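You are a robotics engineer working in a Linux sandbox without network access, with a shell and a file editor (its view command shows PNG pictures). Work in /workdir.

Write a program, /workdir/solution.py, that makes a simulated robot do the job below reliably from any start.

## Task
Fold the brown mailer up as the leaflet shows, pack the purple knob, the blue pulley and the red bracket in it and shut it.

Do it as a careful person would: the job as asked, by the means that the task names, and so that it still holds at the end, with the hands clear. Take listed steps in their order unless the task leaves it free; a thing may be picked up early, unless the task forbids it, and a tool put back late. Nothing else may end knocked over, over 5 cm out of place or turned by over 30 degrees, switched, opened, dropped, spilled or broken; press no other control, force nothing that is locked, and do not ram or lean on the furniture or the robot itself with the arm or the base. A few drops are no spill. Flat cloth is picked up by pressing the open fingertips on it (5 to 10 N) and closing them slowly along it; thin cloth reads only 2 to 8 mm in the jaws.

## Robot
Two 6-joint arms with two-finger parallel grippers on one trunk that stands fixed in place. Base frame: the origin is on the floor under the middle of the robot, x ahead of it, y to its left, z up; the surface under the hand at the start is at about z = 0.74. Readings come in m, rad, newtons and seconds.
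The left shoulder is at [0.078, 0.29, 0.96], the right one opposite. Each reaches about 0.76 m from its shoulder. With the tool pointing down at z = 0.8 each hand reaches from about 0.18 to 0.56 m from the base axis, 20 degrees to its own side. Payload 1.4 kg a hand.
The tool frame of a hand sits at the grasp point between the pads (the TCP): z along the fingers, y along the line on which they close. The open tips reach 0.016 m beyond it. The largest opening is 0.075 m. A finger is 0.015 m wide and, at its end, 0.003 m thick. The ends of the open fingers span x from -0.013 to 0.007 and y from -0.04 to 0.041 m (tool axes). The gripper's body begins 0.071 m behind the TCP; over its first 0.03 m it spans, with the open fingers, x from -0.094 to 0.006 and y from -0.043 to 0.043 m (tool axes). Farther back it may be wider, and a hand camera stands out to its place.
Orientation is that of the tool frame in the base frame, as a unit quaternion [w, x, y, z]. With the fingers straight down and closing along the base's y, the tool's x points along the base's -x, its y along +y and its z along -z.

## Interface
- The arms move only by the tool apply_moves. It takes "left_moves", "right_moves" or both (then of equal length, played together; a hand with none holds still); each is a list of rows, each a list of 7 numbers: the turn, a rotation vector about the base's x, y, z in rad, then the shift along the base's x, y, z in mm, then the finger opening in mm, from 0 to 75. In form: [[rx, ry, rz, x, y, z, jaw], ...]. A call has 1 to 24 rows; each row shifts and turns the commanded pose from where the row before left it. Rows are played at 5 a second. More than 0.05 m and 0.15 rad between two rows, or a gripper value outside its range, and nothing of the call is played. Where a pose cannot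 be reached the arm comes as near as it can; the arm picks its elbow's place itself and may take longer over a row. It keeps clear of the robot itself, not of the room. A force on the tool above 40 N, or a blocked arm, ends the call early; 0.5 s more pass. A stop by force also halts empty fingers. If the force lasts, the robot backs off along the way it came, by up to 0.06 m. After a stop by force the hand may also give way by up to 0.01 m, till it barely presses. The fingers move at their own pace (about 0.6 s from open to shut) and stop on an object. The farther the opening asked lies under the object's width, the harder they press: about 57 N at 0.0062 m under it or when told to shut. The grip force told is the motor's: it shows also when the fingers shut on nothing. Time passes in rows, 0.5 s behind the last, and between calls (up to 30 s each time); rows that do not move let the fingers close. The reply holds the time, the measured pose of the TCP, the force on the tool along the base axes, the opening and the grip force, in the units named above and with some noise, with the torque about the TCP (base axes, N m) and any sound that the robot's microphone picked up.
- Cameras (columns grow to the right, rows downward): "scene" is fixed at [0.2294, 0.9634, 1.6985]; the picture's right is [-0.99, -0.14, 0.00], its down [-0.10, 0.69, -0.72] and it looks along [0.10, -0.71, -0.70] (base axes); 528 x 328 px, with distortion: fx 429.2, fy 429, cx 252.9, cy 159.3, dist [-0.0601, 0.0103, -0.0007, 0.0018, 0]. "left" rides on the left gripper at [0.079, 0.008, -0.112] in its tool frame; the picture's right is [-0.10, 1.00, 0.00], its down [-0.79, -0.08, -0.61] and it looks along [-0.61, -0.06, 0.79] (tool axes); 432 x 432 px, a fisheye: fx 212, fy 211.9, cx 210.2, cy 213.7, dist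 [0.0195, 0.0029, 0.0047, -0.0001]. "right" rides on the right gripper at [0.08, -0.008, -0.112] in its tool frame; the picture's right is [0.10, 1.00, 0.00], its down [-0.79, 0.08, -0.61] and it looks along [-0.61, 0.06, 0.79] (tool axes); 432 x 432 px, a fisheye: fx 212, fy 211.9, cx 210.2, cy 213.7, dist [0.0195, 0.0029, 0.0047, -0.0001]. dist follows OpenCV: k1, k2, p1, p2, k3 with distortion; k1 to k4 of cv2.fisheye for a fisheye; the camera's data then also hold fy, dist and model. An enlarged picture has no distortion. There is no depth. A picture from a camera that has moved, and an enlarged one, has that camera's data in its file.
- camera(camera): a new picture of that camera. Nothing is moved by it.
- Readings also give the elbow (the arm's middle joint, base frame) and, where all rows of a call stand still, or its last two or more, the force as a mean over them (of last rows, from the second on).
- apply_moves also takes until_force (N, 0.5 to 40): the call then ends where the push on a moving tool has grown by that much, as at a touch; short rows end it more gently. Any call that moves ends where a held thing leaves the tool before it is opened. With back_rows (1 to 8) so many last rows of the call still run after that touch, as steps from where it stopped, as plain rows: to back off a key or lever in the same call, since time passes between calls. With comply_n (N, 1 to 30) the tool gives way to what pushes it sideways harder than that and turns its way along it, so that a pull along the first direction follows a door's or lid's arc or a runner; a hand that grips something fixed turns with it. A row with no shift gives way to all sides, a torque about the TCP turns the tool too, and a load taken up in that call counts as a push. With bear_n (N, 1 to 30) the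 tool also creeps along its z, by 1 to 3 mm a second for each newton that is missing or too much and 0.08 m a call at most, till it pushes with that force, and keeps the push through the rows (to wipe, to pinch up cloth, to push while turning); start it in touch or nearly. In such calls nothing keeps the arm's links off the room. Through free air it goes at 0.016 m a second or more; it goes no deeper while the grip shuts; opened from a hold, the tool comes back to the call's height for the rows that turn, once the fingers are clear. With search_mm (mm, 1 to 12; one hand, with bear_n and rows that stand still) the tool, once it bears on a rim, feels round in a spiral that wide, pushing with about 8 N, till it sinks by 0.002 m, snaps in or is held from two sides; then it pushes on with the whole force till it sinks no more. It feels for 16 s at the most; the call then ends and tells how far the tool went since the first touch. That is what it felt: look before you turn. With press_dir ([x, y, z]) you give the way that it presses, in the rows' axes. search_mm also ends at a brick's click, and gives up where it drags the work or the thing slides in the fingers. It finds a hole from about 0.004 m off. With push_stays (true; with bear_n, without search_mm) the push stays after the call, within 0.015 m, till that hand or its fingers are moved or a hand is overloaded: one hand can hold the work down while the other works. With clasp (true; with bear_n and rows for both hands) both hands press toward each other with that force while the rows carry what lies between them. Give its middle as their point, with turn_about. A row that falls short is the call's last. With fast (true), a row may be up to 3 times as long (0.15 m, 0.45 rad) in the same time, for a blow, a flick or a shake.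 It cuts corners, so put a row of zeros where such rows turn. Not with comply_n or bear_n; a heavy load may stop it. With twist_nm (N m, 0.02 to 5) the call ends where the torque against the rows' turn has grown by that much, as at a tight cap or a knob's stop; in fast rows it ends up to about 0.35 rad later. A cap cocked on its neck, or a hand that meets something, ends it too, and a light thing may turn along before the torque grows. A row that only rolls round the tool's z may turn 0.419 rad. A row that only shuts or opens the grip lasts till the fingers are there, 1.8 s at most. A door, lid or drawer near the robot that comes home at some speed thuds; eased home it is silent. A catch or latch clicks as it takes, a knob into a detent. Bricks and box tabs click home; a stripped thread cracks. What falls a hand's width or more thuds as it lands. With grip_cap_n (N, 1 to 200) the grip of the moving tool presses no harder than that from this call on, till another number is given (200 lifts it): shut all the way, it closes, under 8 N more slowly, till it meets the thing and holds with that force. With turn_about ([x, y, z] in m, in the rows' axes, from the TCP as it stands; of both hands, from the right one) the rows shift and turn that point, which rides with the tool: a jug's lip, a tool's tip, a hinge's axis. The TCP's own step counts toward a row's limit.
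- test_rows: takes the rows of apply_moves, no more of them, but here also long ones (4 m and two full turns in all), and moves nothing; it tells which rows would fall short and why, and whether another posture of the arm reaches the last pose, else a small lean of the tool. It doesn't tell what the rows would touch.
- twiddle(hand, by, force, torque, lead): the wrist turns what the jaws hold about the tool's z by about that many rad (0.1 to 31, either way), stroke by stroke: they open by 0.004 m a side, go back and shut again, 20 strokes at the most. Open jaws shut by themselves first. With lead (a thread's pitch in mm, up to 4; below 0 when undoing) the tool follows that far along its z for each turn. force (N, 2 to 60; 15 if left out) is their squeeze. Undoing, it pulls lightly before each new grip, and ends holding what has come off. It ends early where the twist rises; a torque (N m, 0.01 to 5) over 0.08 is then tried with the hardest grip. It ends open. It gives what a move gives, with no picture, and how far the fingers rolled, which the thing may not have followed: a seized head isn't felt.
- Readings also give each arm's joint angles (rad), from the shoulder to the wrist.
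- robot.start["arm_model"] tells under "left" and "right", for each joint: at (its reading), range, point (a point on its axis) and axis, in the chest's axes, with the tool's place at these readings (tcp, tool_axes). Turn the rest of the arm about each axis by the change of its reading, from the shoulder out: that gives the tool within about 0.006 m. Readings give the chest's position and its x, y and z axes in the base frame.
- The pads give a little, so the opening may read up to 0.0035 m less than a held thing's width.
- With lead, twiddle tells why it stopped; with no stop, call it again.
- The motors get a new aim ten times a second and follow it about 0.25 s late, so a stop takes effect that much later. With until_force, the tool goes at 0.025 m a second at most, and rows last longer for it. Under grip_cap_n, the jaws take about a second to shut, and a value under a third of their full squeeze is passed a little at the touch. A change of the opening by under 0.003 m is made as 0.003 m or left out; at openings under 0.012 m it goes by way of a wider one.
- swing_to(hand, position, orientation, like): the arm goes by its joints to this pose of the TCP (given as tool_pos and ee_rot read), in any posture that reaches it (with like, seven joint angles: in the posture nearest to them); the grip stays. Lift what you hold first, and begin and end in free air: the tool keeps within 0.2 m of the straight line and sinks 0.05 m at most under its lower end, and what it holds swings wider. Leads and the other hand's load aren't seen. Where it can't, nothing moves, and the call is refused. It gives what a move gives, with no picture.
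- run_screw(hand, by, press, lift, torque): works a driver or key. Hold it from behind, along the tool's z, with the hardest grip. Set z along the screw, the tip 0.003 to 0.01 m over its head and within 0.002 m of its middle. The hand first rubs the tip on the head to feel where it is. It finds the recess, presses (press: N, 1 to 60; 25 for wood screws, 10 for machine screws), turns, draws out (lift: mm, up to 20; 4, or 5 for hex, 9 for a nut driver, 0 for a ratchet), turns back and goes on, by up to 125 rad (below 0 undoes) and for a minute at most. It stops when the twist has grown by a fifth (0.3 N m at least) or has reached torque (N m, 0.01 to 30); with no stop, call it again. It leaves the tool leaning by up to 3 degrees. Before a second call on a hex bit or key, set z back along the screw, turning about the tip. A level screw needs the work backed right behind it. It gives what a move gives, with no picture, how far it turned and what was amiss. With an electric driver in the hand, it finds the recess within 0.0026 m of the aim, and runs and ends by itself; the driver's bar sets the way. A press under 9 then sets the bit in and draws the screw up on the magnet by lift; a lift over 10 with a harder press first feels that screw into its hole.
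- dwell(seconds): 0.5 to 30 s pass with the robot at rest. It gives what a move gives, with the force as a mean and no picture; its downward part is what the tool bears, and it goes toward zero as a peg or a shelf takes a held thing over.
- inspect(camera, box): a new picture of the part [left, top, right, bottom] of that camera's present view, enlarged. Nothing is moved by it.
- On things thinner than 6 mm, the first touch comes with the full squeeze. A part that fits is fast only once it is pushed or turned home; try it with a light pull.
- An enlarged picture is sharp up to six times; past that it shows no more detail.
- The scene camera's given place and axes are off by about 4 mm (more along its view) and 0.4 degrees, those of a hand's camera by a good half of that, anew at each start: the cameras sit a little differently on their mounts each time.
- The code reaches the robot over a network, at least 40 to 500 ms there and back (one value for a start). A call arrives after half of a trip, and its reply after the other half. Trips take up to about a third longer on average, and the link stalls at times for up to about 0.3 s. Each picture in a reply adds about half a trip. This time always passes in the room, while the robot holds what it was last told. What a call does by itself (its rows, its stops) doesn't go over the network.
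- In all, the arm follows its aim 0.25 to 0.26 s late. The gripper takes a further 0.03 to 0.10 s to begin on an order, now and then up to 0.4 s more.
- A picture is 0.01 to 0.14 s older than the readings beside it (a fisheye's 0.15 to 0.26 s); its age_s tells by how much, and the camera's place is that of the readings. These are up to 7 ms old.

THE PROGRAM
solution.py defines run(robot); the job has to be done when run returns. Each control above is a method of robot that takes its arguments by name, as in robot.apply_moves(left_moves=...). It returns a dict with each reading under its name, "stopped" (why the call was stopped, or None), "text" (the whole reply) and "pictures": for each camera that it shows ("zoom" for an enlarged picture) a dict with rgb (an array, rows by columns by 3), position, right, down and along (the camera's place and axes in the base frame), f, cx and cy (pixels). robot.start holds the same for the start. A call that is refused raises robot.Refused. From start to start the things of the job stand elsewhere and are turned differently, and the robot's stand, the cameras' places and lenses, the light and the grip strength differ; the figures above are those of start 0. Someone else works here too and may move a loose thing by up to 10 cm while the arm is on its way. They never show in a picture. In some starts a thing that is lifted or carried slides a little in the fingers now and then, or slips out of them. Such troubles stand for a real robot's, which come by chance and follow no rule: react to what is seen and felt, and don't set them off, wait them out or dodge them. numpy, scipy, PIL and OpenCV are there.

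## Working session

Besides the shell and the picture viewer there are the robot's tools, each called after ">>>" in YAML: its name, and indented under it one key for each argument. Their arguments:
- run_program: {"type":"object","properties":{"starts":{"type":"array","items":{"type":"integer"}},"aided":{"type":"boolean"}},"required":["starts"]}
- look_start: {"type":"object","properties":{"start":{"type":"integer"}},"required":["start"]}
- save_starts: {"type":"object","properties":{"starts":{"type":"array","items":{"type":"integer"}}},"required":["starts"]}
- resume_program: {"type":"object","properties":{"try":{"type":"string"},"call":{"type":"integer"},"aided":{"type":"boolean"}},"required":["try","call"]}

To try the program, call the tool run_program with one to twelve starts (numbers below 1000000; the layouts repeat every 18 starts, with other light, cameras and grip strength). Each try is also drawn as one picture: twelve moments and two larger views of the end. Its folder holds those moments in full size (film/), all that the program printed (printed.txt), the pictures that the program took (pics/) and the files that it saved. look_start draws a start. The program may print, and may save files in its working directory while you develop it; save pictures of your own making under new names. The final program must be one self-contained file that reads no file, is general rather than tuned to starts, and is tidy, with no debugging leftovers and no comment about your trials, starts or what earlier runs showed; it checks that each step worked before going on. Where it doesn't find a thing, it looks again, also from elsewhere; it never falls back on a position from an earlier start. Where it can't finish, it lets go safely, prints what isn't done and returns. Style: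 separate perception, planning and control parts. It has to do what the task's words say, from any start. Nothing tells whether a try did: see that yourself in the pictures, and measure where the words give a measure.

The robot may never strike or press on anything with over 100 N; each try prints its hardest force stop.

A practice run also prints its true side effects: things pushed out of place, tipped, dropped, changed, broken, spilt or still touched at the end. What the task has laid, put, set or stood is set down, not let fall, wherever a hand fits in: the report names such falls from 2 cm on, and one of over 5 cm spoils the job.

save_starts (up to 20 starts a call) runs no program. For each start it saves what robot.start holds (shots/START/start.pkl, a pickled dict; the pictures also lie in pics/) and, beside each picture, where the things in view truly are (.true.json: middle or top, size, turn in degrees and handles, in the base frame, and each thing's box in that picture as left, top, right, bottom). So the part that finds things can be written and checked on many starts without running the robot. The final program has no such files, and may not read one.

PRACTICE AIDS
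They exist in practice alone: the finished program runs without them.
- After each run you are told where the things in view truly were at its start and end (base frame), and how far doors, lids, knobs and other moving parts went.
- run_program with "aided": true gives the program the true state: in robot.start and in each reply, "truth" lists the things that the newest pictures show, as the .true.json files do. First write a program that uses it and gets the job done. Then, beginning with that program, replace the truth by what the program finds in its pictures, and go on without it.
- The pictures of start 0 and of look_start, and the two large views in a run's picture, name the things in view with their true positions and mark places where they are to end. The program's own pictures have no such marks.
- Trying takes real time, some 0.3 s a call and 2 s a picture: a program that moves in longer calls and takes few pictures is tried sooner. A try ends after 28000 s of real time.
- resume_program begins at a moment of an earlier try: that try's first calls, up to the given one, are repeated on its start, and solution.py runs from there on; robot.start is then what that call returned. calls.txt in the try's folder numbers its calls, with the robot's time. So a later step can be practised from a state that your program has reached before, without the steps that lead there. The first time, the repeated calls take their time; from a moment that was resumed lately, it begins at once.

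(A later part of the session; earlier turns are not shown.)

View /workdir/view/b.png

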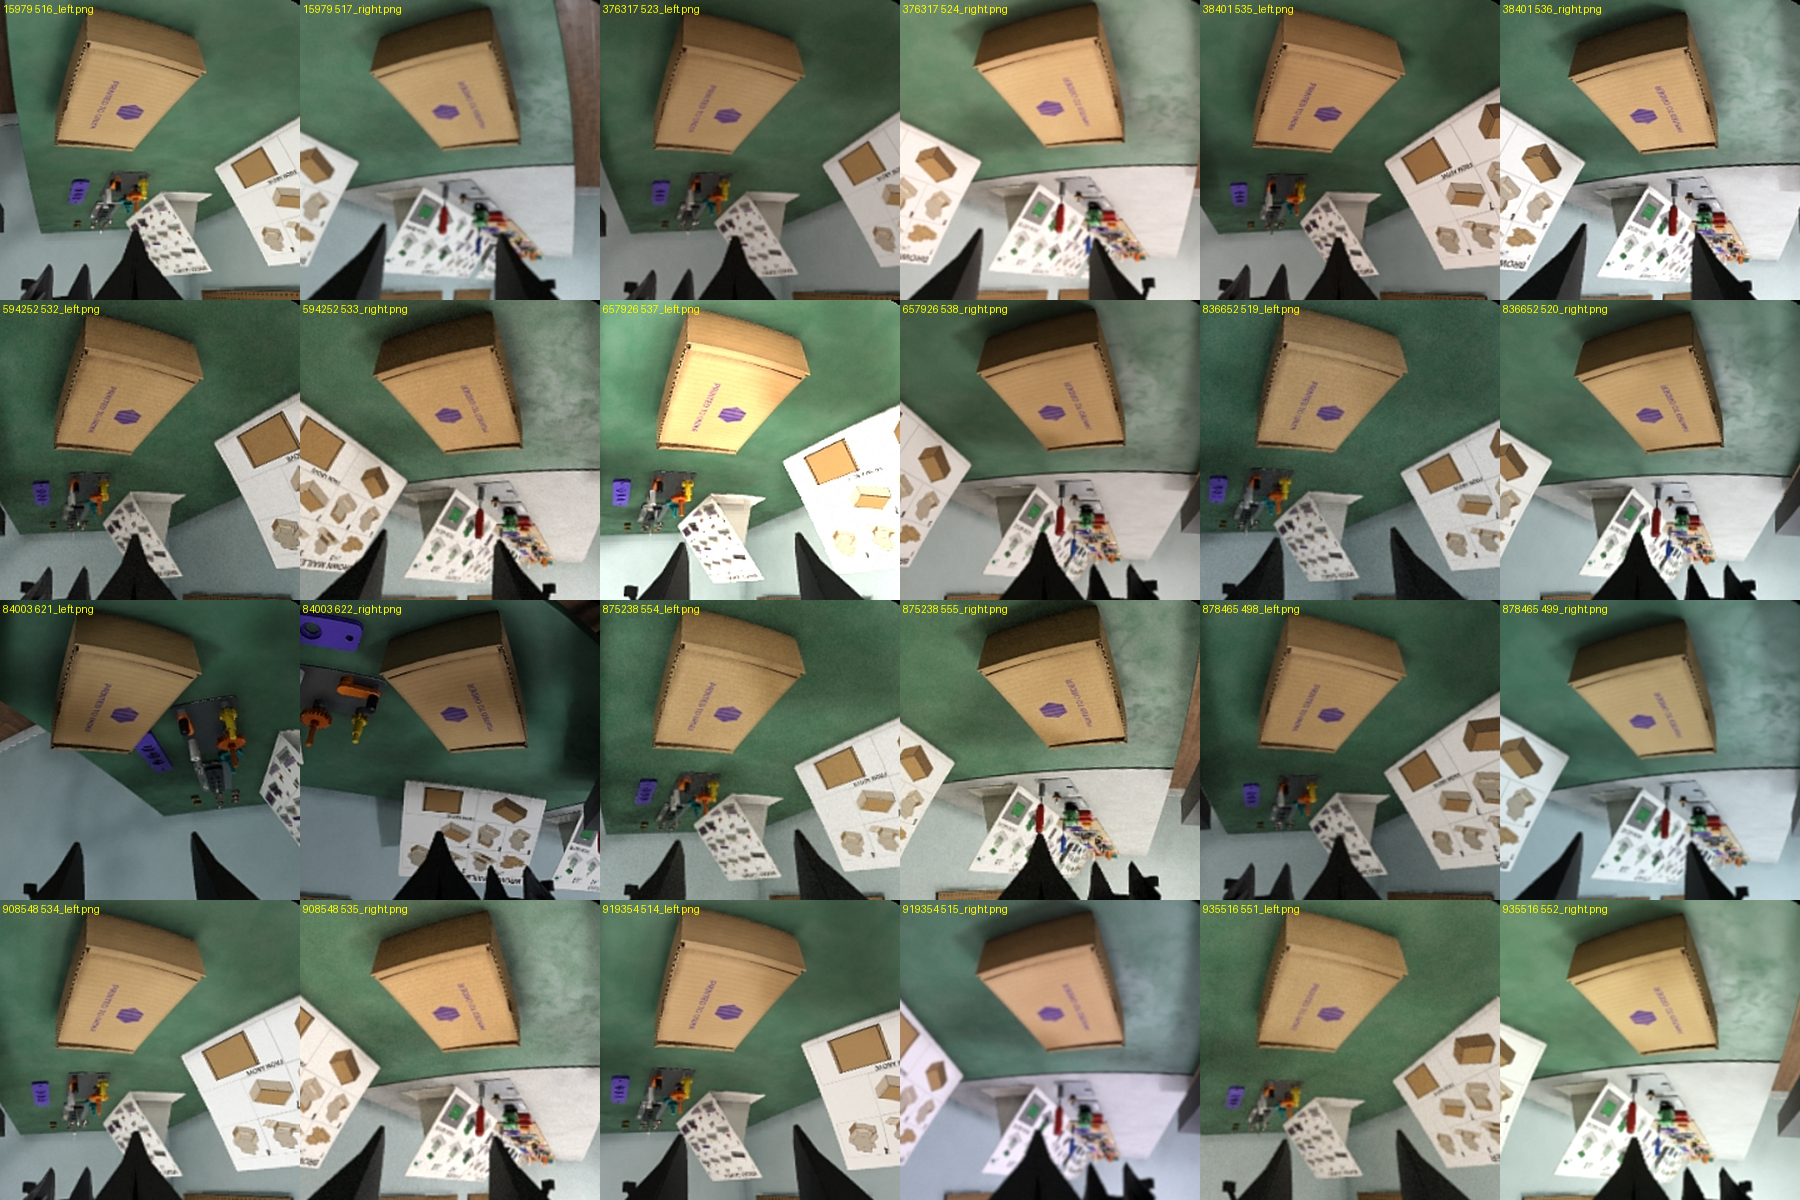

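View /workdir/runs/086_start84003/film.png

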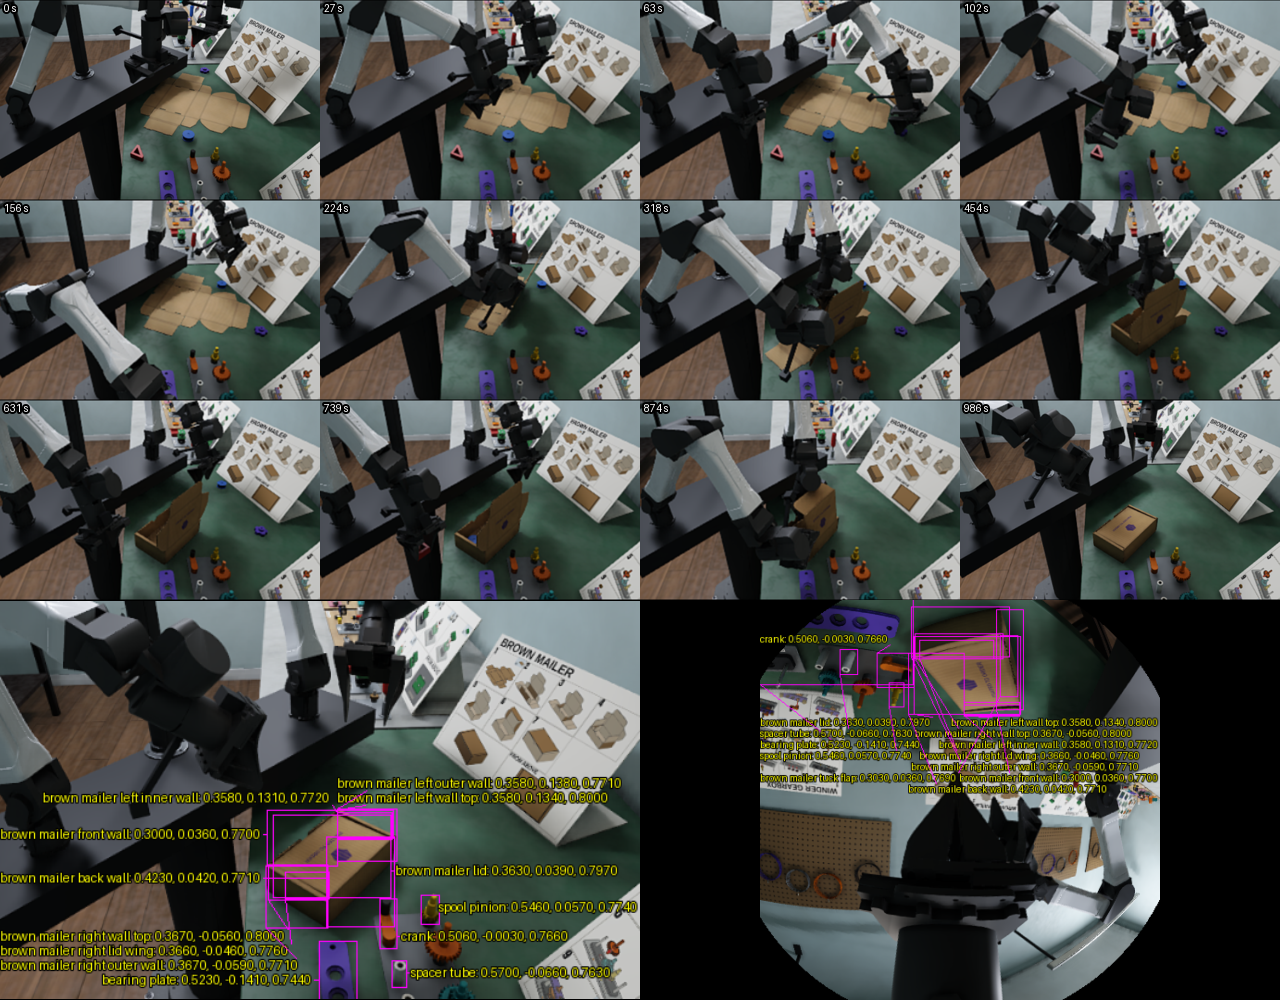

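```bash
cd /workdir && wc -l src/* && cat src/1_geometry.py src/2_models.py
```

```text
   133 src/1_geometry.py
   270 src/2_models.py
   357 src/3_perception.py
   259 src/4_control.py
   395 src/5_planning.py
   207 src/6_bench.py
   744 src/7_steps.py
   106 src/9_job.py
  2471 total
"""Folds a flat mailer into a box, packs three parts in it and shuts it.

Lengths are in mm, angles in degrees and forces in N unless a name says otherwise.
The box frame has its origin under the middle of the floor; u points to the lid,
v to the left and z up. Work on one side is written for the left hand and is
mirrored for the right one.
"""
import itertools
import re
from collections import namedtuple
from contextlib import suppress
from dataclasses import dataclass, field, replace

import cv2
import numpy as np
from scipy.optimize import least_squares, minimize


class Setback(Exception):
    """A step did not do what it should have done."""


# ======================================================================================
# Geometry
# ======================================================================================

TABLE = 740.0
MIRROR = np.diag([1.0, -1.0, 1.0, 1.0])


def sind(angle):
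    return np.sin(np.radians(angle))


def cosd(angle):
    return np.cos(np.radians(angle))


def unit(vectors):
    vectors = np.asarray(vectors, float)
    return vectors / np.maximum(np.linalg.norm(vectors, axis=-1, keepdims=True), 1e-12)


def rotation(vector):
    """The matrix of a rotation vector in rad."""
    return cv2.Rodrigues(np.asarray(vector, float))[0]


def rotation_vector(matrix):
    return cv2.Rodrigues(np.ascontiguousarray(matrix[:3, :3]))[0].ravel()


def rot_x(angle):
    return rotation([np.radians(angle), 0, 0])


def rot_y(angle):
    return rotation([0, np.radians(angle), 0])


def rot_z(angle):
    return rotation([0, 0, np.radians(angle)])


def nearest_rotation(matrix):
    left, _, right = np.linalg.svd(matrix)
    return left @ right


def make_pose(turn=None, place=(0, 0, 0)):
    pose = np.eye(4)
    if turn is not None:
        pose[:3, :3] = turn
    pose[:3, 3] = place
    return pose


def shift(x=0, y=0, z=0):
    return make_pose(None, (x, y, z))


def small_motion(numbers):
    """The pose of three shifts followed by a rotation vector in degrees."""
    return make_pose(rotation(np.radians(numbers[3:6])), numbers[:3])


def inverse(pose):
    return make_pose(pose[:3, :3].T, -pose[:3, :3].T @ pose[:3, 3])


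def transform(pose, points):
    return np.asarray(points, float) @ pose[:3, :3].T + pose[:3, 3]


def turn_about(point, axis, angle):
    turn = rotation(np.asarray(axis, float) * np.radians(angle))
    return make_pose(turn, point - turn @ np.asarray(point, float))


def turn_between(start, end):
    """The rotation vector, in base axes, that leads from one pose to another."""
    return rotation_vector(end[:3, :3] @ start[:3, :3].T)


def blend(start, end, share):
    turn = rotation(share * turn_between(start, end)) @ start[:3, :3]
    return make_pose(turn, start[:3, 3] + share * (end[:3, 3] - start[:3, 3]))


def heading(pose):
    return np.degrees(np.arctan2(-pose[0, 1], pose[1, 1]))


def on_table(x, y, yaw=0):
    return make_pose(rot_z(yaw), (x, y, TABLE))


def laid_flat(pose):
    return on_table(pose[0, 3], pose[1, 3], heading(pose))


def near(pose, other, distance, angle):
    return np.linalg.norm((pose - other)[:3, 3]) < distance and np.degrees(np.linalg.norm(turn_between(pose, other))) < angle


def in_polygon(points, polygon):
    sides = np.roll(polygon, -1, 0) - polygon
    to = points[:, None, :2] - polygon
    spans = (to[..., 1] < 0) != (to[..., 1] < sides[:, 1])
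    before = to[..., 0] < sides[:, 0] * to[..., 1] / np.where(sides[:, 1] == 0, 1e-9, sides[:, 1])
    return (spans & before).sum(1) % 2 == 1


# ======================================================================================
# Models: the mailer, the parts, the hand and the arm
# ======================================================================================

CARD = 2.8
BACK_U, LID_U, TUCK_U = 61.5, 119.0, 238.6
WALL_V, WING_V, INNER_V = 95.0, 87.0, 163.0
WALL_HEIGHT = 61.0

Panel = namedtuple("Panel", "parent hinge axis outline")


def make_panels():
    """The blank's panels as they lie flat. Those on the right end in '_r'."""
    notch = [(-120 + 10.5 * sind(a), 10.5 * cosd(a)) for a in range(0, 181, 30)]
    corner = [(269 + 22 * sind(a), -60.7 - 22 * cosd(a)) for a in np.linspace(0, 90, 5)]
    tuck = [(TUCK_U, -82.7)] + corner
    ear = [(64.8, 95), (117.3, 95), (115.3, 127.8), (101.7, 152.5), (68.7, 152.5), (64.8, 148.5)]
    inner = [(58.7, 163), (56, 219), (44, 219), (42, 222.3), (22.7, 222.3), (21, 219)]
    wing = [(122, 87.3), (231.7, 87.3), (215, 136), (172.7, 136), (157.7, 128.5), (144.3, 120),
            (134.3, 112), (127.7, 103.5), (123.7, 95)]
    middle = {
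        "floor": (None, (0, 0), (0, 0), [(-61.5, -98.2), (61.5, -98.2), (61.5, 98.2), (-61.5, 98.2)]),
        "front": ("floor", (-BACK_U, 0), (0, 1),
                  [(-61.5, -95.3), (-61.5, 95.3), (-120, 95.3)] + notch + [(-120, -95.3)]),
        "back": ("floor", (BACK_U, 0), (0, -1), [(61.5, -95.3), (119.2, -95.3), (119.2, 95.3), (61.5, 95.3)]),
        "lid": ("back", (LID_U, 0), (0, -1), [(119.2, -87.3), (238.6, -87.3), (238.6, 87.3), (119.2, 87.3)]),
        "tuck": ("lid", (TUCK_U, 0), (0, -1), tuck + [(u, -v) for u, v in tuck[::-1]]),
    }
    left = {
        "back_ear": ("back", WALL_V, ear),
        "front_ear": ("front", WALL_V, [(-u - 0.3, v) for u, v in ear[::-1]]),
        "outer": ("floor", 98.3, [(-61.5, 98.2), (61.5, 98.2), (63, 103.5), (63, 156.4), (-63, 156.4), (-63, 103.5)]),
        "top": ("outer", 156.4, [(-58.7, 156.4), (58.7, 156.4), (58.7, 163), (-58.7, 163)]),
        "inner": ("top", INNER_V, inner + [(-u, v) for u, v in inner[::-1]]),
        "wing": ("lid", WING_V, wing),
    }
    table = dict(middle)
    for name, (parent, v, outline) in left.items():
        table[name] = (parent, (0, v), (1, 0), outline)
        table[name + "_r"] = (parent if parent in middle else parent + "_r", (0, -v), (-1, 0),
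                              [(u, -w) for u, w in outline[::-1]])
    return {name: Panel(parent, np.array([*hinge, CARD / 2]), np.array([*axis, 0.0]), np.array(outline, float))
            for name, (parent, hinge, axis, outline) in table.items()}


PANELS = make_panels()


def panel_pose(name, folds):
    """Where a panel's flat coordinates lie in the box frame when the creases have these angles."""
    panel = PANELS[name]
    if panel.parent is None:
        return np.eye(4)
    return panel_pose(panel.parent, folds) @ turn_about(panel.hinge, panel.axis, folds.get(name, 0))


def lineage(name):
    """The creases that move a panel."""
    return [] if PANELS[name].parent is None else [name] + lineage(PANELS[name].parent)


@dataclass
class Box:
    """The mailer's pose in the base frame and the angles of its creases."""
    pose: np.ndarray
    folds: dict = field(default_factory=dict)

    def __getitem__(self, crease):
        return self.folds.get(crease, 0.0)

    def panel(self, name):
        return self.pose @ panel_pose(name, self.folds)

    def folded(self, **angles):
        return Box(self.pose, {**self.folds, **angles})

    def placed(self, pose):
        return Box(pose, self.folds)


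def prism(outline, low, high):
    return np.array([(x, y, z) for x, y in outline for z in (low, high)], float)


def disc(radius, low, high):
    return prism([(radius * cosd(a), radius * sind(a)) for a in range(0, 360, 20)], low, high)


# hues: the part's range on a circle of 180; hull: its corners as it lies on the table;
# grips: the tool's turns about the part at which the pads meet parallel faces, each with the distance
# ahead of the part's middle (None: any turn, at the middle); slot: its place in the box.
Part = namedtuple("Part", "name hues hull grips slot")
PART_HEIGHT, PART_RADIUS = 20.0, 30.0
PARTS = (
    Part("purple knob", (119, 148), np.vstack([disc(22, 0, 10), disc(9, 10, 20)]), None, (4, -3)),
    Part("blue pulley", (99, 118), disc(21, 0, 20), None, (-19, -44)),
    Part("red bracket", (168, 186), prism([(-22, -22), (22, -22), (22, -14), (-14, 22), (-22, 22)], 0, 20),
         ((0, -18), (90, -18), (180, 18), (270, 18)), (-20, 44)),
)

TIP = 16.0
TOOL_DOWN = np.diag([-1.0, 1.0, -1.0])


def make_finger():
    """Points on the faces of one finger in tool axes; y = 0 is its pad."""
    stations = [-41, -30, -20, -10, 0, 8, 16]
    depths = np.arange(16, -41, -2.0)
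    backs = np.interp(depths, stations, [-70, -52, -42, -32, -23, -15, -7])
    thicknesses = np.interp(depths, stations, [22, 18, 13, 9, 5.5, 4, 2.5])
    return np.array([(x, y, z) for z, back, thickness in zip(depths, backs, thicknesses)
                     for x in np.linspace(back, 5, 6) for y in (0, thickness)])


FINGER = make_finger()


def finger_points(jaw, finger=0):
    """Points of the finger on the tool's +y side (1), its -y side (-1) or of both (0)."""
    points = FINGER + [0, jaw / 2, 0]
    return np.concatenate([points * [1, side, 1] for side in ((finger,) if finger else (1, -1))])


def hand_points(jaw):
    """Points on the fingers, the gripper's body, the wrist and the camera in tool axes."""
    half = max(46, 36 + jaw / 2)
    body = prism(itertools.product((-96, -60, -26, 8), (-half, 0, half)), -96, -61)
    wrist = np.vstack([disc(32, low, low + 35)[::3] for low in (-145, -200)]) + [-44, 0, 0]
    camera = prism(itertools.product((66, 98), (-24, 24)), -138, -100)
    return np.vstack([finger_points(jaw)[::7], body, wrist, camera])


class Kinematics:
    """The six working joints of one arm, as its readings give them."""

    JOINTS = [0, 1, 3, 4, 5, 6]
    # Nearer to these ends of their ranges, the elbow and the wrist lose a way to move.
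    LEAST_ELBOW, LEAST_WRIST = np.radians(26), np.radians(8)

    def __init__(self, model, chest):
        self.reference = np.array(model["at"])[self.JOINTS]
        self.limits = np.array(model["range"])[self.JOINTS]
        self.limits[[2, 4], 0] = self.LEAST_ELBOW, self.LEAST_WRIST
        self.points = 1000 * np.array(model["point"])[self.JOINTS] + chest
        self.axes = unit(np.array(model["axis"])[self.JOINTS])
        self.tool = make_pose(nearest_rotation(np.array(model["tool_axes"]).T), 1000 * np.array(model["tcp"]) + chest)

    def chain(self, joints):
        """The tool's pose, a point on each joint's axis and the axes."""
        turn, place = np.eye(3), np.zeros(3)
        points, axes = np.empty((6, 3)), np.empty((6, 3))
        for i, angle in enumerate(joints - self.reference):
            points[i], axes[i] = turn @ self.points[i] + place, turn @ self.axes[i]
            turn = turn @ rotation(self.axes[i] * angle)
            place = points[i] - turn @ self.points[i]
        return make_pose(turn, place) @ self.tool, points, axes

    def forward(self, joints):
        return self.chain(joints)[0]

    def tip_jacobian(self, joints):
        tool, points, axes = self.chain(joints)
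        return np.cross(axes, transform(tool, [0, 0, TIP]) - points).T

    def solve(self, goal, joints, limits=None):
        """The joints nearest to a pose, and by how many mm and degrees they miss it.

        At a joint's limit the fingertip keeps its place and the turn gives way.
        """
        low, high = (self.limits if limits is None else limits).T
        joints = np.clip(joints, low, high)
        weights = np.array([1, 1, 1, 25, 25, 25.0])
        for _ in range(40):
            tool, points, axes = self.chain(joints)
            tip = transform(tool, [0, 0, TIP])
            jacobian = np.hstack([np.cross(axes, tip - points), axes]).T * weights[:, None]
            error = np.r_[transform(goal, [0, 0, TIP]) - tip, turn_between(tool, goal)] * weights
            free = np.ones(6, bool)
            for _ in range(5):
                step, columns = np.zeros(6), jacobian[:, free]
                step[free] = np.linalg.solve(columns.T @ columns + 2 * np.eye(free.sum()), columns.T @ error)
                blocked = ((joints <= low) & (step < 0)) | ((joints >= high) & (step > 0))
                if not blocked.any():
                    break
                free[np.argmax(np.abs(step) * blocked)] = False
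            size = np.abs(step).max()
            if size < 2e-5:
                break
            joints = np.clip(joints + step * min(1, 0.25 / size), low, high)
        return joints, np.linalg.norm(error[:3]), np.degrees(np.linalg.norm(error[3:]) / 25)


class Arm:
    """Maps joint readings to where the tool and its camera truly are.

    The errors are joint offsets, a small motion of the shoulder and one of the camera on its
    mount; they are fitted to sightings of the camera's true pose. The wrist sags under gravity.
    """

    ERROR_SPREAD = np.array([0.3, 0.3, 0.4, 4, 4, 4, 20, 20, 20, 0.6, 0.6, 1.5, 2, 2, 4, 0.3, 0.3, 0.4])
    SAG_PER_NM = np.radians([0, 0.05, 0.05, 0.6, 1.4, 0])
    LINK_MASSES = np.array([1.4, 1.0, 0.45, 0.4, 0.75])
    LIMIT_MARGIN = np.radians([3, 3, 7, 3, 3, 3])
    OFFSET_DOUBT = np.radians([0, 0, 0, 2, 2, 2])

    def __init__(self, kinematics, given_mount):
        self.kinematics = kinematics
        self.given_mount = given_mount
        self.sightings = []
        self._set_errors(np.zeros(18))

    def _set_errors(self, errors):
        shoulder = shift(*self.kinematics.points[0])
        self.errors = errors
        self.base = shoulder @ small_motion(errors[6:12]) @ inverse(shoulder)
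        self.mount = self.given_mount @ small_motion(errors[12:])

    def _sag(self, joints):
        tool, points, axes = self.kinematics.chain(joints)
        centres = np.vstack([(points[1:4] + points[2:5]) / 2, points[4], transform(tool, [-40, 0, -110])])
        levers = centres[None] - points[:, None]
        torques = (levers[..., 0] * axes[:, None, 1] - levers[..., 1] * axes[:, None, 0]) * self.LINK_MASSES * 9.81e-3
        return self.SAG_PER_NM * np.triu(torques, -1).sum(1)

    def _offsets(self, joints):
        return np.radians(self.errors[:6]) + self._sag(joints)

    def tool(self, joints):
        return self.base @ self.kinematics.forward(joints + self._offsets(joints))

    def camera(self, joints):
        return self.tool(joints) @ self.mount

    def solve(self, goal, joints):
        """The readings at which the tool truly has this pose, and the miss in mm and degrees.

        A joint's range binds its reading and its true angle alike.
        """
        for _ in range(2):
            offsets = self._offsets(joints)
            limits = self.kinematics.limits + np.c_[np.maximum(offsets, self.OFFSET_DOUBT) + self.LIMIT_MARGIN,
                                                    np.minimum(offsets, -self.OFFSET_DOUBT) - self.LIMIT_MARGIN]
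            true_joints, miss, lean = self.kinematics.solve(inverse(self.base) @ goal, joints + offsets, limits)
            joints = true_joints - offsets
        return joints, miss, lean

    def learn(self, joints, camera_pose):
        """Adds a sighting and fits the errors anew; returns each sighting's remaining miss in mm."""
        self.sightings.append((joints + self._sag(joints), camera_pose))
        return self._fit()

    def forget_worst(self):
        del self.sightings[self._fit().argmax()]
        return self._fit()

    def _fit(self):
        def residuals(errors):
            self._set_errors(errors)
            misses = []
            for sagged, seen in self.sightings:
                tool, true = self.base @ self.kinematics.forward(sagged + np.radians(errors[:6])), seen @ inverse(self.mount)
                misses.append(np.r_[true[:3, 3] - tool[:3, 3], np.degrees(turn_between(tool, true)) / 0.2])
            return np.r_[np.ravel(misses), errors / self.ERROR_SPREAD]

        best = least_squares(residuals, self.errors, x_scale=self.ERROR_SPREAD, loss="soft_l1", f_scale=2)
        self._set_errors(best.x)
        return np.linalg.norm(best.fun[:-18].reshape(-1, 6), axis=1)
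```

```bash
cd /workdir && cat src/3_perception.py
```

```text
# ======================================================================================
# Perception
# ======================================================================================

CARD_COLOUR = np.array([1.22, 1.0, 0.73])
PLAINLY_MORE = 8
HALF_HIDDEN, ONE_SIGHTING, SEVERAL_SIGHTINGS = 0.08, 0.25, 0.85  # the support that a part needs from the pictures


def ramp(values, zero, one):
    return np.clip((values - zero) / (one - zero), 0, 1)


def given_pose(data):
    """A camera's pose as the picture's data state it."""
    axes = np.stack([data["right"], data["down"], data["along"]], 1)
    return make_pose(nearest_rotation(axes), 1000 * np.array(data["position"]))


def grey_gains(data):
    """The gains that make the grey wrist, at the foot of a hand camera's picture, come out grey."""
    rows, columns = data["rgb"].shape[:2]
    wrist = data["rgb"][int(0.81 * rows):int(0.98 * rows), int(0.43 * columns):int(0.57 * columns)].mean((0, 1)) + 1
    return np.clip(wrist[1] / wrist, 0.75, 1.33)


def balanced(rgb, gains):
    """Takes the camera's colour cast out, roughly by these gains and finely by the card in view; glare stays as it is."""
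    rough, value = np.float32(rgb * gains), rgb.max(2)
    hue, saturation, _ = cv2.split(cv2.cvtColor(rough, cv2.COLOR_RGB2HSV))
    card = rough[(np.abs(hue - 33) < 10) & (saturation > 0.2) & (value > 90) & (value < 245)]
    if len(card) > 1500:
        gains = gains * np.clip(CARD_COLOUR / np.median(card / card[:, 1:2], 0), 0.88, 1.13)
    return np.float32(rgb * (1 + (gains - 1) * ramp(value, 252, 235)[..., None]))


class Picture:
    """One camera picture with its lens, its pose and what its colours show."""

    def __init__(self, data, pose=None, gains=1.0):
        self.pose = given_pose(data) if pose is None else pose
        self.focal = np.array([data["f"], data["fy"]])
        self.centre = np.array([data["cx"], data["cy"]])
        self.distortion = np.array(data["dist"], float)
        self.fisheye = data["model"] == "fisheye"
        self.rgb = balanced(cv2.GaussianBlur(data["rgb"].astype(np.float32), (0, 0), 0.7), gains)
        hue, self.saturation, self.value = cv2.split(cv2.cvtColor(self.rgb, cv2.COLOR_RGB2HSV))
        self.hue = hue / 2
        glaring_card = self.coloured(10, 33, 0.13) * ramp(self.value, 240, 252)
        self.card = np.maximum(self.coloured(7, 26, 0.24) * ramp(self.value, 28, 40), glaring_card)
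        self.mat = self.coloured(38, 92, 0.14) * ramp(self.value, 18, 28)
        pale = ramp(self.saturation, 0.22, 0.17) * ramp(self.value, 115, 135) * (1 - glaring_card)
        self.background = np.maximum(self.mat, pale)
        self.evidence = cv2.resize(self.card - self.background, None, fx=0.25, fy=0.25, interpolation=cv2.INTER_AREA)

    def coloured(self, low, high, saturation):
        away = np.abs((self.hue - (low + high) / 2 + 90) % 180 - 90) - (high - low) / 2
        return ramp(away, 2, -2) * ramp(self.saturation, saturation - 0.03, saturation + 0.03)

    def _pixels(self, seen):
        k = self.distortion
        if self.fisheye:
            radius = np.maximum(np.hypot(seen[..., 0], seen[..., 1]), 1e-9)
            angle = np.arctan2(radius, seen[..., 2])
            square = np.minimum(angle, 1.5) ** 2
            bent = angle * (1 + square * (k[0] + square * (k[1] + square * (k[2] + square * k[3]))))
            return seen[..., :2] * (bent / radius)[..., None] * self.focal + self.centre
        x, y = np.moveaxis(seen[..., :2] / np.maximum(seen[..., 2:], 1e-6), -1, 0)
        square = x * x + y * y
        gain = 1 + square * (k[0] + square * (k[1] + square * k[4]))
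        bent = [x * gain + 2 * k[2] * x * y + k[3] * (square + 2 * x * x),
                y * gain + 2 * k[3] * x * y + k[2] * (square + 2 * y * y)]
        return np.stack(bent, -1) * self.focal + self.centre

    def project(self, points):
        return self._pixels(transform(inverse(self.pose), points))

    def on_plane(self, pixel, height):
        """The point at this height that a pixel shows, or None if the pixel looks above it."""
        plain = guess = (np.asarray(pixel, float) - self.centre) / self.focal
        for _ in range(6):
            angle = max(np.linalg.norm(guess), 1e-9)
            ray = np.r_[guess * np.sin(angle) / angle, np.cos(angle)] if self.fisheye else np.r_[guess, 1]
            guess = guess + plain - (self._pixels(ray) - self.centre) / self.focal
        ray = self.pose[:3, :3] @ ray
        return self.pose[:3, 3] + ray * (height - self.pose[2, 3]) / ray[2] if ray[2] < -0.1 else None

    @staticmethod
    def sample(image, pixels):
        return cv2.remap(image, pixels.astype(np.float32), None, cv2.INTER_LINEAR, borderMode=cv2.BORDER_CONSTANT)

    def cover(self, loops, scale=1.0):
        """The mask of the pixels that these polygons cover."""
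        mask = np.zeros([int(round(size * scale)) for size in self.hue.shape], np.uint8)
        pixels = np.clip((self.project(np.concatenate(loops)) + 0.5) * scale - 0.5, -2000, 2000)
        for polygon in np.split(np.int32(pixels * 8), np.cumsum([len(loop) for loop in loops])[:-1]):
            cv2.fillPoly(mask, [polygon], 1, shift=3)
        return mask

    def blobs(self, part):
        """The convex hulls of the patches that have a part's colour and lie on the mat or on card."""
        def on_ground(hull):
            rim = np.linspace(hull, np.roll(hull, 1, 0), 4).reshape(-1, 2)
            return self.sample(ground, (rim + 5 * unit(rim - rim.mean(0)))[None]).mean() > 0.4

        ground = np.maximum(self.mat, self.card)
        mask = np.uint8(self.coloured(*part.hues, 0.3) * ramp(self.value, 28, 40) > 0.5)
        mask = cv2.erode(mask, cv2.getStructuringElement(cv2.MORPH_CROSS, (3, 3)))
        contours, _ = cv2.findContours(mask, cv2.RETR_EXTERNAL, cv2.CHAIN_APPROX_SIMPLE)
        hulls = [cv2.convexHull(contour).reshape(-1, 2).astype(np.float32) for contour in contours]
        return [hull for hull in hulls if cv2.contourArea(hull) > 15 and on_ground(hull)]


class Outline:
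    """Points along the edges of the mailer's panels, for matching it with pictures."""

    def __init__(self, spacing=7, loop_spacing=30):
        points, normals, owners, self.loops = [], [], [], {}
        for index, (name, panel) in enumerate(PANELS.items()):
            loop = []
            for start, end in zip(panel.outline, np.roll(panel.outline, -1, 0)):
                length, along = np.linalg.norm(end - start), unit(end - start)
                loop += list(np.linspace(start, end, int(length / loop_spacing) + 2)[:-1])
                count = int(round((length - 3) / spacing)) if length > 8 else 0
                for distance in 1.5 + (length - 3) * (np.arange(count) + 0.5) / max(count, 1):
                    points.append([*(start + along * distance), CARD / 2])
                    normals.append([along[1], -along[0], 0])
                    owners.append(index)
            self.loops[name] = np.c_[loop, np.full(len(loop), CARD / 2)]
        self.points, self.normals, self.owners = np.array(points), np.array(normals), np.array(owners)

    def polygons(self, box):
        return [transform(box.panel(name), loop) for name, loop in self.loops.items()]

    def edges(self, box):
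        """The points, their outward directions and their panels' normals in the base frame."""
        frames = np.array([box.panel(name) for name in PANELS])[self.owners]
        turned = [np.einsum("nij,nj->ni", frames[:, :3, :3], local) for local in (self.points, self.normals)]
        return turned[0] + frames[:, :3, 3], turned[1], frames[:, :3, 2]


OUTLINE = Outline()

# Spreads of a box's pose: shifts along, then turns about the base's x, y and z.
ON_TABLE = (12, 12, 1, 0.6, 0.6, 5)
SLIGHTLY_RAISED = (15, 15, 5, 3, 4, 6)
IN_THE_AIR = (20, 20, 15, 8, 8, 8)
UNCALIBRATED = (80, 80, 60, 10, 10, 15)

Sighting = namedtuple("Sighting", "box hits agreement")


def match_edges(picture, box, reach):
    """Looks across the box's silhouette for the border between card and background.

    Returns the points' indices, their places, the pixels found, the directions of search and
    for how many other points the picture plainly shows no border.
    """
    points, outward, faces = OUTLINE.edges(box)
    pixels = picture.project(points)
    along = unit(picture.project(points + np.cross(faces, outward)) - pixels)
    across = np.stack([along[:, 1], -along[:, 0]], 1)
    across *= np.sign(np.sum(across * (picture.project(points + outward) - pixels), 1))[:, None]
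    outer_face = np.sign(np.sum(across * (picture.project(points + faces) - pixels), 1))
    points = points + faces * outer_face[:, None] * CARD / 2
    pixels = picture.project(points)

    def strip(image, offsets, chosen=slice(None)):
        return picture.sample(image, pixels[chosen, None] + across[chosen, None] * offsets[None, :, None])

    in_view = np.all((pixels > 4) & (pixels < np.array(picture.hue.shape[::-1]) - 5), 1)
    rim = np.flatnonzero(in_view & ~strip(picture.cover(OUTLINE.polygons(box)), np.array([2.5, 4.5, 7])).any(1))
    if not len(rim):
        return rim, points[rim], pixels[rim], across[rim], 0
    margin = 16
    offsets = np.arange(-2 * reach - margin, 2 * reach + margin + 1) / 2
    card, background, rgb = (strip(image, offsets, rim) for image in (picture.card, picture.background, picture.rgb))

    def window(profile, first, last):
        return np.stack([profile[:, margin + k:profile.shape[1] - margin + k] for k in range(first, last + 1)])

    contrast = np.linalg.norm(window(rgb, 2, 2)[0] - window(rgb, -2, -2)[0], axis=-1)
    inside = (window(card, -16, -3).max(0) > 0.6) & (window(background, -9, -4).mean(0) < 0.35)
    outside = window(background, 4, 9).mean(0) > 0.55
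    offsets = offsets[margin:-margin]
    merit = contrast * inside * outside * np.exp(-0.5 * (offsets / reach) ** 2)
    best, rows = np.clip(merit.argmax(1), 1, len(offsets) - 2), np.arange(len(rim))
    before, peak, after = (contrast[rows, best + k] for k in (-1, 0, 1))
    offset = offsets[best] + 0.5 * np.clip(0.5 * (before - after) / np.minimum(before - 2 * peak + after, -1e-6), -1, 1)
    hit = merit[rows, best] > 6
    plain = np.maximum(card.mean(1), background.mean(1)) > 0.85
    chosen = rim[hit]
    return chosen, points[chosen], pixels[chosen] + across[chosen] * offset[hit, None], across[chosen], np.sum(plain & ~hit)


def fit_box(pictures, guess, pose_spread=ON_TABLE, fold_spreads=None, reaches=(24, 16, 11, 7, 5, 3, 3)):
    """Fits the box's pose and the named creases to its silhouettes, starting from a guess."""
    fold_spreads = fold_spreads or {}
    spreads = np.r_[pose_spread, list(fold_spreads.values())]
    moves = {crease: np.array([crease in lineage(name) for name in PANELS]) for crease in fold_spreads}
    change, box, hits, misses = np.zeros(len(spreads)), guess, 0, 0
    for reach in reaches:
        rows, errors, misses = [np.zeros((0, len(spreads)))], [np.zeros(0)], 0
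        for picture in pictures:
            chosen, points, found, across, missed = match_edges(picture, box, reach)
            pixels = picture.project(points)
            slope = np.stack([np.sum(across * (picture.project(points + step) - pixels), 1) for step in np.eye(3)], 1)
            columns = [slope, np.radians(np.cross(points - box.pose[:3, 3], slope))]
            for crease, moved in moves.items():
                frame, panel = box.panel(crease), PANELS[crease]
                swing = np.cross(frame[:3, :3] @ panel.axis, points - transform(frame, panel.hinge))
                columns.append(np.radians(np.sum(swing * slope, 1) * moved[OUTLINE.owners[chosen]])[:, None])
            rows.append(np.hstack(columns))
            errors.append(np.sum(across * (found - pixels), 1))
            misses += missed
        rows, errors, step = np.vstack(rows), np.concatenate(errors), np.zeros(len(spreads))
        noise = 1.5 + 0.5 * reach
        for round_ in range(4):
            weights = 1 / (1 + ((errors - rows @ step) / ((0.25 if round_ else 1) * reach)) ** 2) / noise ** 2
            step = np.linalg.solve(rows.T @ (rows * weights[:, None]) + np.diag(spreads ** -2.0),
                                   rows.T @ (weights * errors) - change / spreads ** 2)
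        change = change + step
        pose = make_pose(rotation(np.radians(step[3:6])) @ box.pose[:3, :3], box.pose[:3, 3] + step[:3])
        box = Box(pose, {**box.folds, **{crease: box[crease] + angle for crease, angle in zip(moves, step[6:])}})
        hits = np.sum(np.abs(errors - rows @ step) < 2)
        misses += len(errors) - hits
    return Sighting(box, int(hits), hits / max(hits + misses, 1))


def card_score(pictures, polygons):
    """How much more card than background these polygons cover, in blocks of 4 by 4 pixels."""
    return sum(float(np.sum(picture.evidence * picture.cover(polygons, 0.25))) for picture in pictures)


def search_box(pictures, guess, spans, steps):
    """Tries a grid of shifts and turns on the table; returns the box that covers the most card."""
    polygons = OUTLINE.polygons(guess)
    grids = [np.arange(-(span // step), span // step + 1) * step for span, step in zip(spans, steps)]
    motions = [shift(x, y) @ turn_about(guess.pose[:3, 3], (0, 0, 1), yaw) for x, y, yaw in itertools.product(*grids)]
    best = max(motions, key=lambda motion: card_score(pictures, [transform(motion, loop) for loop in polygons]))
    return guess.placed(best @ guess.pose)


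def convincing(sighting, hits=45):
    return sighting.hits >= hits and sighting.agreement >= 0.62


def merit_of(sighting):
    return sighting.hits * sighting.agreement


def scan_folds(pictures, box, creases):
    """Swings one crease after another through its range, and keeps the angles that plainly cover more card."""
    def score(option):
        return card_score(pictures, OUTLINE.polygons(option))

    for _ in range(3):
        before = box
        for crease in creases:
            best = max((box.folded(**{crease: angle}) for angle in range(-40 if "ear" in crease else 0, 151, 10)), key=score)
            if score(best) > score(box) + PLAINLY_MORE * len(pictures):
                box = best
        if box is before:
            break
    return box


def refit_box(pictures, guess, pose_spread, creases, unsure):
    """Fits the box round a guess from several starts; on the table, the unsure creases may have any angle."""
    fold_spreads = {crease: 12 if crease in unsure else 5 for crease in creases}
    free = unsure if pose_spread == ON_TABLE else []

    def best(starts):
        return max((fit_box(pictures, start, pose_spread, fold_spreads) for start in starts), key=merit_of)

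    steps = [sign * spread * axis for spread, axis in zip(pose_spread, np.eye(3)) if spread > 5 for sign in (1, -1)]
    starts = [guess] + [guess.placed(shift(*step) @ guess.pose) for step in steps]
    starts += [guess.folded(**{crease: guess[crease] + angle}) for crease in unsure for angle in (12, -12)]
    sighting = best(starts + [scan_folds(pictures, guess, free)])
    for _ in range(2):
        if not convincing(sighting):
            guess = scan_folds(pictures, search_box(pictures, guess, (120, 120, 30), (20, 20, 10)), free)
            sighting = best([sighting.box, guess])
    scanned = scan_folds(pictures, sighting.box, free)
    return sighting if scanned is sighting.box else best([scanned])


def part_support(picture, blobs, part, pose):
    """How well a picture bears out a part at this pose: up to 1, and below 0 where the patch is a larger thing's."""
    model = cv2.convexHull(picture.project(transform(pose, part.hull)).astype(np.float32)).reshape(-1, 2)
    area = cv2.contourArea(model)
    shared = [(cv2.intersectConvexConvex(model, blob)[0], cv2.contourArea(blob)) for blob in blobs]
    common, own = max([pair for pair in shared if pair[0] <= area * 1.01], default=(0, 0))
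    if common <= 0:
        return 0.0
    return -0.6 * common / area if own > 1.6 * area else (common / (area + own - common)) ** 2


def find_part(pictures, part, enough, near=None, within=1e9):
    """The pose of a part that lies at table height, or None unless the pictures give it enough support."""
    views = [(picture, picture.blobs(part)) for picture in pictures]
    yaws = (0,) if part.grips is None else range(0, 360, 40)

    def cost(guess):
        return -sum(part_support(picture, blobs, part, on_table(*guess)) for picture, blobs in views)

    places = [picture.on_plane(blob.mean(0), TABLE + PART_HEIGHT / 2) for picture, blobs in views for blob in blobs]
    places = [place[:2] for place in places if place is not None and 120 < place[0] < 720 and abs(place[1]) < 680]
    places = [place for place in places if near is None or np.linalg.norm(place - near[:2]) < within]
    if not places:
        return None
    place = min(places, key=lambda spot: cost((*spot, 0)))
    fits = []
    for yaw in yaws:
        first = np.r_[place, yaw]
        simplex = np.vstack([first, first + np.diag([6, 6, 15])])
        fits.append(minimize(cost, first, method="Nelder-Mead", options={"initial_simplex": simplex, "xatol": 0.3, "fatol": 1e-3}))
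    best = min(fits, key=lambda fit: fit.fun)
    return on_table(*best.x) if -best.fun > enough else None


class TableMap:
    """A marked area of the table."""

    CELL = 10.0
    ORIGIN = np.array([100.0, -800.0])
    CELLS = ORIGIN + CELL * np.stack(np.meshgrid(np.arange(75), np.arange(161), indexing="ij"), -1)

    def __init__(self):
        self.marked = np.zeros(self.CELLS.shape[:2], bool)

    def mark_bare_mat(self, picture):
        points = np.concatenate([self.CELLS, np.full((*self.marked.shape, 1), TABLE)], -1)
        steep = unit(picture.pose[:3, 3] - points)[..., 2] > 0.3
        self.marked |= steep & (picture.sample(picture.mat, picture.project(points)) > 0.7)

    def mark_hull(self, points, grow=0):
        cells = np.int32(np.round((np.asarray(points)[:, :2] - self.ORIGIN) / self.CELL))
        mask = cv2.fillConvexPoly(np.zeros(self.marked.shape, np.uint8), cv2.convexHull(cells[:, ::-1].copy()), 1)
        self.marked |= cv2.dilate(mask, np.ones((2 * grow + 1, 2 * grow + 1), np.uint8)) > 0

    def with_near_side(self):
        """The area together with all that lies between it and the robot: for the mat, that is free air."""
        wider = TableMap()
        wider.mark_hull(self.CELLS[self.marked])
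        wider.marked = self.marked | (wider.marked.any(0) & (wider.marked.cumsum(0) < 3))
        return wider

    def depth(self, points):
        """How far each point lies inside the marked area; negative outside it."""
        area = cv2.morphologyEx(np.uint8(self.marked), cv2.MORPH_CLOSE, np.ones((3, 3), np.uint8))
        distance = cv2.distanceTransform(area, cv2.DIST_L2, 5) - cv2.distanceTransform(1 - area, cv2.DIST_L2, 5)
        index = np.round((np.asarray(points)[..., :2] - self.ORIGIN) / self.CELL).astype(int)
        index = np.clip(index, 0, np.array(area.shape) - 1)
        return self.CELL * (distance - np.sign(distance) / 2)[index[..., 0], index[..., 1]]
```

```bash
cd /workdir && cat src/4_control.py
```

```text
# ======================================================================================
# Control
# ======================================================================================

NO_PUSH = (0.0, 0.0, 0.0)
ROWS_PER_CALL = 24
FULL_GRIP = 200

# What a hand grips, the opening that it read and, for a part, the tool's height while it stands on the table.
Hold = namedtuple("Hold", "thing width height")
# The joints at an aim, the way in which they last turned and how far beyond them they are sent.
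Order = namedtuple("Order", "joints travel lead jaw")


def down(force):
    return np.array([0.0, 0.0, -force])


@dataclass(frozen=True)
class Aim:
    """A true pose of the tool, its opening, the force that its tip exerts and the mm per row on the way there."""
    pose: np.ndarray
    jaw: float = 0.0
    push: np.ndarray = field(default_factory=lambda: np.zeros(3))
    step: float = 30.0

    def but(self, **changes):
        return replace(self, **changes)

    def eased(self):
        return replace(self, push=np.zeros(3))

    def backed_off(self, distance, step=25):
        return Aim(self.pose @ shift(z=-distance), self.jaw, step=step)

    def rows_to(self, goal):
        needs = (np.linalg.norm(goal.pose[:3, 3] - self.pose[:3, 3]) / goal.step,
                 np.linalg.norm(turn_between(self.pose, goal.pose)) / 0.11,
                 np.linalg.norm(goal.push - self.push) / 6, abs(goal.jaw - self.jaw) / 25)
        return max(1, int(np.ceil(max(needs))))

    def towards(self, goal, share):
        return Aim(blend(self.pose, goal.pose, share), self.jaw + share * (goal.jaw - self.jaw),
                   self.push + share * (goal.push - self.push), goal.step)


def read_pose(reply, name):
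    w, *axis = reply[name + "_ee_rot"]
    turn = unit(axis) * 2 * np.arctan2(np.linalg.norm(axis), w)
    return make_pose(rotation(turn), 1000 * np.array(reply[name + "_tool_pos"]))


class Hand:
    """One arm's readings and aims. Its joints are springs with friction, so the order lies beyond the aim."""

    STIFFNESS = np.array([80, 80, 80, 10, 10, 10.0])
    FRICTION_LAG = np.radians([0.35, 0.8, 0.8, 0.6, 0.45, 0.45])
    LONGEST_LEAD = 115.0  # beyond this the robot takes the arm to be blocked

    def __init__(self, name, start):
        self.name = name
        self.side = 1 if name == "left" else -1
        self.kinematics = Kinematics(start["arm_model"][name], 1000 * np.array(start["chest position"]))
        self.arm = Arm(self.kinematics, inverse(read_pose(start, name)) @ given_pose(start["pictures"][name]))
        self.gains = grey_gains(start["pictures"][name])
        self.hold = None
        self.astray = False
        self.read(start)
        self.commanded = self.read_pose
        self.rest_here(self.width)

    def own(self, panel):
        """The name of this hand's panel of a pair."""
        return panel if self.side > 0 else panel + "_r"

    def own_folds(self, **angles):
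        return {self.own(crease): angle for crease, angle in angles.items()}

    def read(self, reply):
        self.read_pose = read_pose(reply, self.name)
        self.joints = self.kinematics.solve(self.read_pose, np.array(reply[self.name + "_joint angles"])[Kinematics.JOINTS])[0]
        self.width = 1000 * reply[self.name + "_grip_width"]

    def rest_here(self, jaw):
        self.aim = Aim(self.tool(), min(jaw, 75.0))
        self.order = Order(self.joints, np.zeros(6), np.zeros(6), self.aim.jaw)

    def tool(self):
        return self.arm.tool(self.joints)

    def tip_error(self):
        return transform(self.tool(), [0, 0, TIP]) - transform(self.aim.pose, [0, 0, TIP])

    def is_off_aim(self):
        """Whether the fingertips are caught, or have missed what they were to push on."""
        return np.linalg.norm(self.tip_error()) > 16

    def learn(self, camera_pose):
        misses = self.arm.learn(self.joints, camera_pose)
        self.aim = self.aim.but(pose=self.arm.tool(self.order.joints))
        return misses

    def orders(self, path):
        joints = settled = self.order.joints
        travel, orders = self.order.travel, []
        for aim in path:
            joints, miss, _ = self.arm.solve(aim.pose, joints)
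            if miss > (3 if aim.step < 30 else 30):
                raise Setback(f"the {self.name} arm cannot reach its aim")
            turning = np.abs(joints - settled) > np.radians(0.12)
            travel = np.where(turning, np.sign(joints - settled), 0.8 * travel)
            settled = np.where(turning, joints, settled)
            jacobian = self.kinematics.tip_jacobian(joints)
            spring = aim.push @ jacobian / 1000 / self.STIFFNESS
            spring *= min(1, self.LONGEST_LEAD / max(np.linalg.norm(jacobian @ spring), 1))
            orders.append(Order(joints, travel, self.FRICTION_LAG * travel + spring, aim.jaw))
        return orders

    def command(self, order):
        return self.kinematics.forward(np.clip(order.joints + order.lead, *self.kinematics.limits.T))

    def rows(self, orders, clipped=True):
        """The rows that give these orders, and the commanded pose after each."""
        rows, poses, now = [], [], self.commanded
        for order in orders:
            pose = self.command(order)
            turn, step = turn_between(now, pose), pose[:3, 3] - now[:3, 3]
            share = 1 / max(1, np.linalg.norm(turn) / 0.148, np.linalg.norm(step) / 49.5) if clipped else 1
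            now = make_pose(rotation(share * turn) @ now[:3, :3], now[:3, 3] + share * step)
            rows.append([float(number) for number in (*(share * turn), *(share * step), np.clip(order.jaw, 0, 75))])
            poses.append(now)
        return rows, poses


class Driver:
    """Plays aims on the robot and takes its pictures."""

    def __init__(self, robot):
        self.robot = robot
        self.hands = (Hand("left", robot.start), Hand("right", robot.start))
        self.grip = FULL_GRIP
        self.clicks = 0
        self.progress = 0.0  # the share of the last move that was played

    def move(self, aims, wait=0, grip=FULL_GRIP):
        """Leads each hand through its list of aims; lists of equal length keep in step. Then waits some rows.

        A lighter grip holds only for the hands that have aims.
        """
        paths = self._paths(aims, wait)
        length, done, restarts, self.progress = len(next(iter(paths.values()))), 0, 0, 0.0
        orders = {hand: hand.orders(paths[hand]) if hand in paths else [hand.order] * length
                  for hand in (self.hands if grip == FULL_GRIP else paths)}
        while done < length:
            done, stop = self._play(orders, done, grip)
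            self.progress = done / length
            for hand, sequence in orders.items():
                hand.order = sequence[done - 1]
            for hand, path in paths.items():
                hand.aim = path[done - 1]
            if stop:
                self._after_stop(stop, restarts)
                restarts += 1
                done = min(done, length - 1)
            self._check_holds()

    def is_clear(self, hand, aims):
        """Whether the robot finds this way within its reach and clear of its own body."""
        try:
            orders = hand.orders(self._paths({hand: aims}, 0)[hand])
        except Setback:
            return False
        stride = -(-len(orders) // ROWS_PER_CALL)
        rows = hand.rows(orders[::-stride][::-1], clipped=False)[0]
        return "fall short" not in self.robot.test_rows(**{hand.name + "_moves": rows})["text"]

    def dwell(self, seconds):
        self._read(self.robot.dwell(seconds=seconds))
        self._check_holds()

    def restate(self, hand):
        """After a stop the robot's command is known only roughly; a swing to it, in free air, sets it exactly."""
        turn = rotation_vector(hand.commanded)
        angle = np.linalg.norm(turn)
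        self._read(self.robot.swing_to(hand=hand.name, position=(hand.commanded[:3, 3] / 1000).tolist(),
                                       orientation=np.r_[np.cos(angle / 2), np.sin(angle / 2) * unit(turn)].tolist(),
                                       like=np.insert(hand.joints, 2, 0).tolist()))
        hand.astray = False

    def picture(self, hand):
        """A picture from a hand's camera, at the camera's true pose."""
        return Picture(self.robot.camera(camera=hand.name)["pictures"][hand.name], hand.arm.camera(hand.joints), hand.gains)

    def scene_picture(self):
        return Picture(self.robot.camera(camera="scene")["pictures"]["scene"])

    @staticmethod
    def _paths(aims, wait):
        counts = {hand: [start.rows_to(goal) for start, goal in zip([hand.aim] + goals, goals)]
                  for hand, goals in aims.items()}
        if len({len(goals) for goals in aims.values()}) == 1:
            counts = dict.fromkeys(aims, np.max(list(counts.values()), 0))
        paths = {hand: [start.towards(goal, (row + 1) / count)
                        for start, goal, count in zip([hand.aim] + goals, goals, counts[hand]) for row in range(count)]
                 for hand, goals in aims.items()}
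        length = max(map(len, paths.values())) + wait
        return {hand: path + path[-1:] * (length - len(path)) for hand, path in paths.items()}

    def _plan(self, orders, start):
        """Each hand's rows and poses for one call. Where the leads would seem to be out of reach, the pushes are eased."""
        for _ in range(5):
            plans = {hand: hand.rows(sequence[start:start + ROWS_PER_CALL]) for hand, sequence in orders.items()}
            moves = {hand.name + "_moves": rows for hand, (rows, _) in plans.items()}
            verdict = self.robot.test_rows(**moves)["text"]
            shortfall = re.search(r"fall short: rows? (\d+)", verdict)
            if not shortfall:
                break
            first = start + max(int(shortfall.group(1)) - 2, 0)
            for sequence in orders.values():
                sequence[first:] = [order._replace(lead=0.75 * order.lead) for order in sequence[first:]]
        if "would meet" in verdict:
            raise Setback("an arm would meet the robot or the other arm")
        return moves, {hand: poses for hand, (_, poses) in plans.items()}

    def _play(self, orders, start, grip):
        """Plays one call; returns how many of the orders are done, and why the call ended early if it did."""
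        moves, poses = self._plan(orders, start)
        reply = self.robot.apply_moves(**moves, **({} if grip == self.grip else {"grip_cap_n": grip}))
        self.grip = grip
        self._read(reply)
        stop = reply["stopped"] or "; ".join(re.findall(r"\w+ hand out of reach.*", reply["text"]))
        row = re.search(r"row (\d+)", stop)
        played = int(row.group(1)) if row else len(next(iter(poses.values())))
        for hand in self.hands:
            if reply["stopped"] or hand.name + " hand out of reach" in stop:
                hand.commanded, hand.astray = hand.read_pose, True
            elif hand in poses:
                hand.commanded = poses[hand][played - 1]
        return start + played, stop

    def _read(self, reply):
        for hand in self.hands:
            hand.read(reply)
        self.clicks += str(reply.get("heard", "")).count("click")

    def _after_stop(self, stop, restarts):
        """A move goes on after a row that fell short, and after card has sprung away from closing jaws."""
        if restarts >= 4 or not re.search("out of reach|left the tool", stop):
            for hand in self.hands:
                hand.rest_here(hand.aim.jaw)
            raise Setback(stop)

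    def _check_holds(self):
        for hand in self.hands:
            if hand.hold and hand.width < hand.hold.width / 2:
                hand.hold = None
                raise Setback(f"the {hand.name} hand lost its hold")
```

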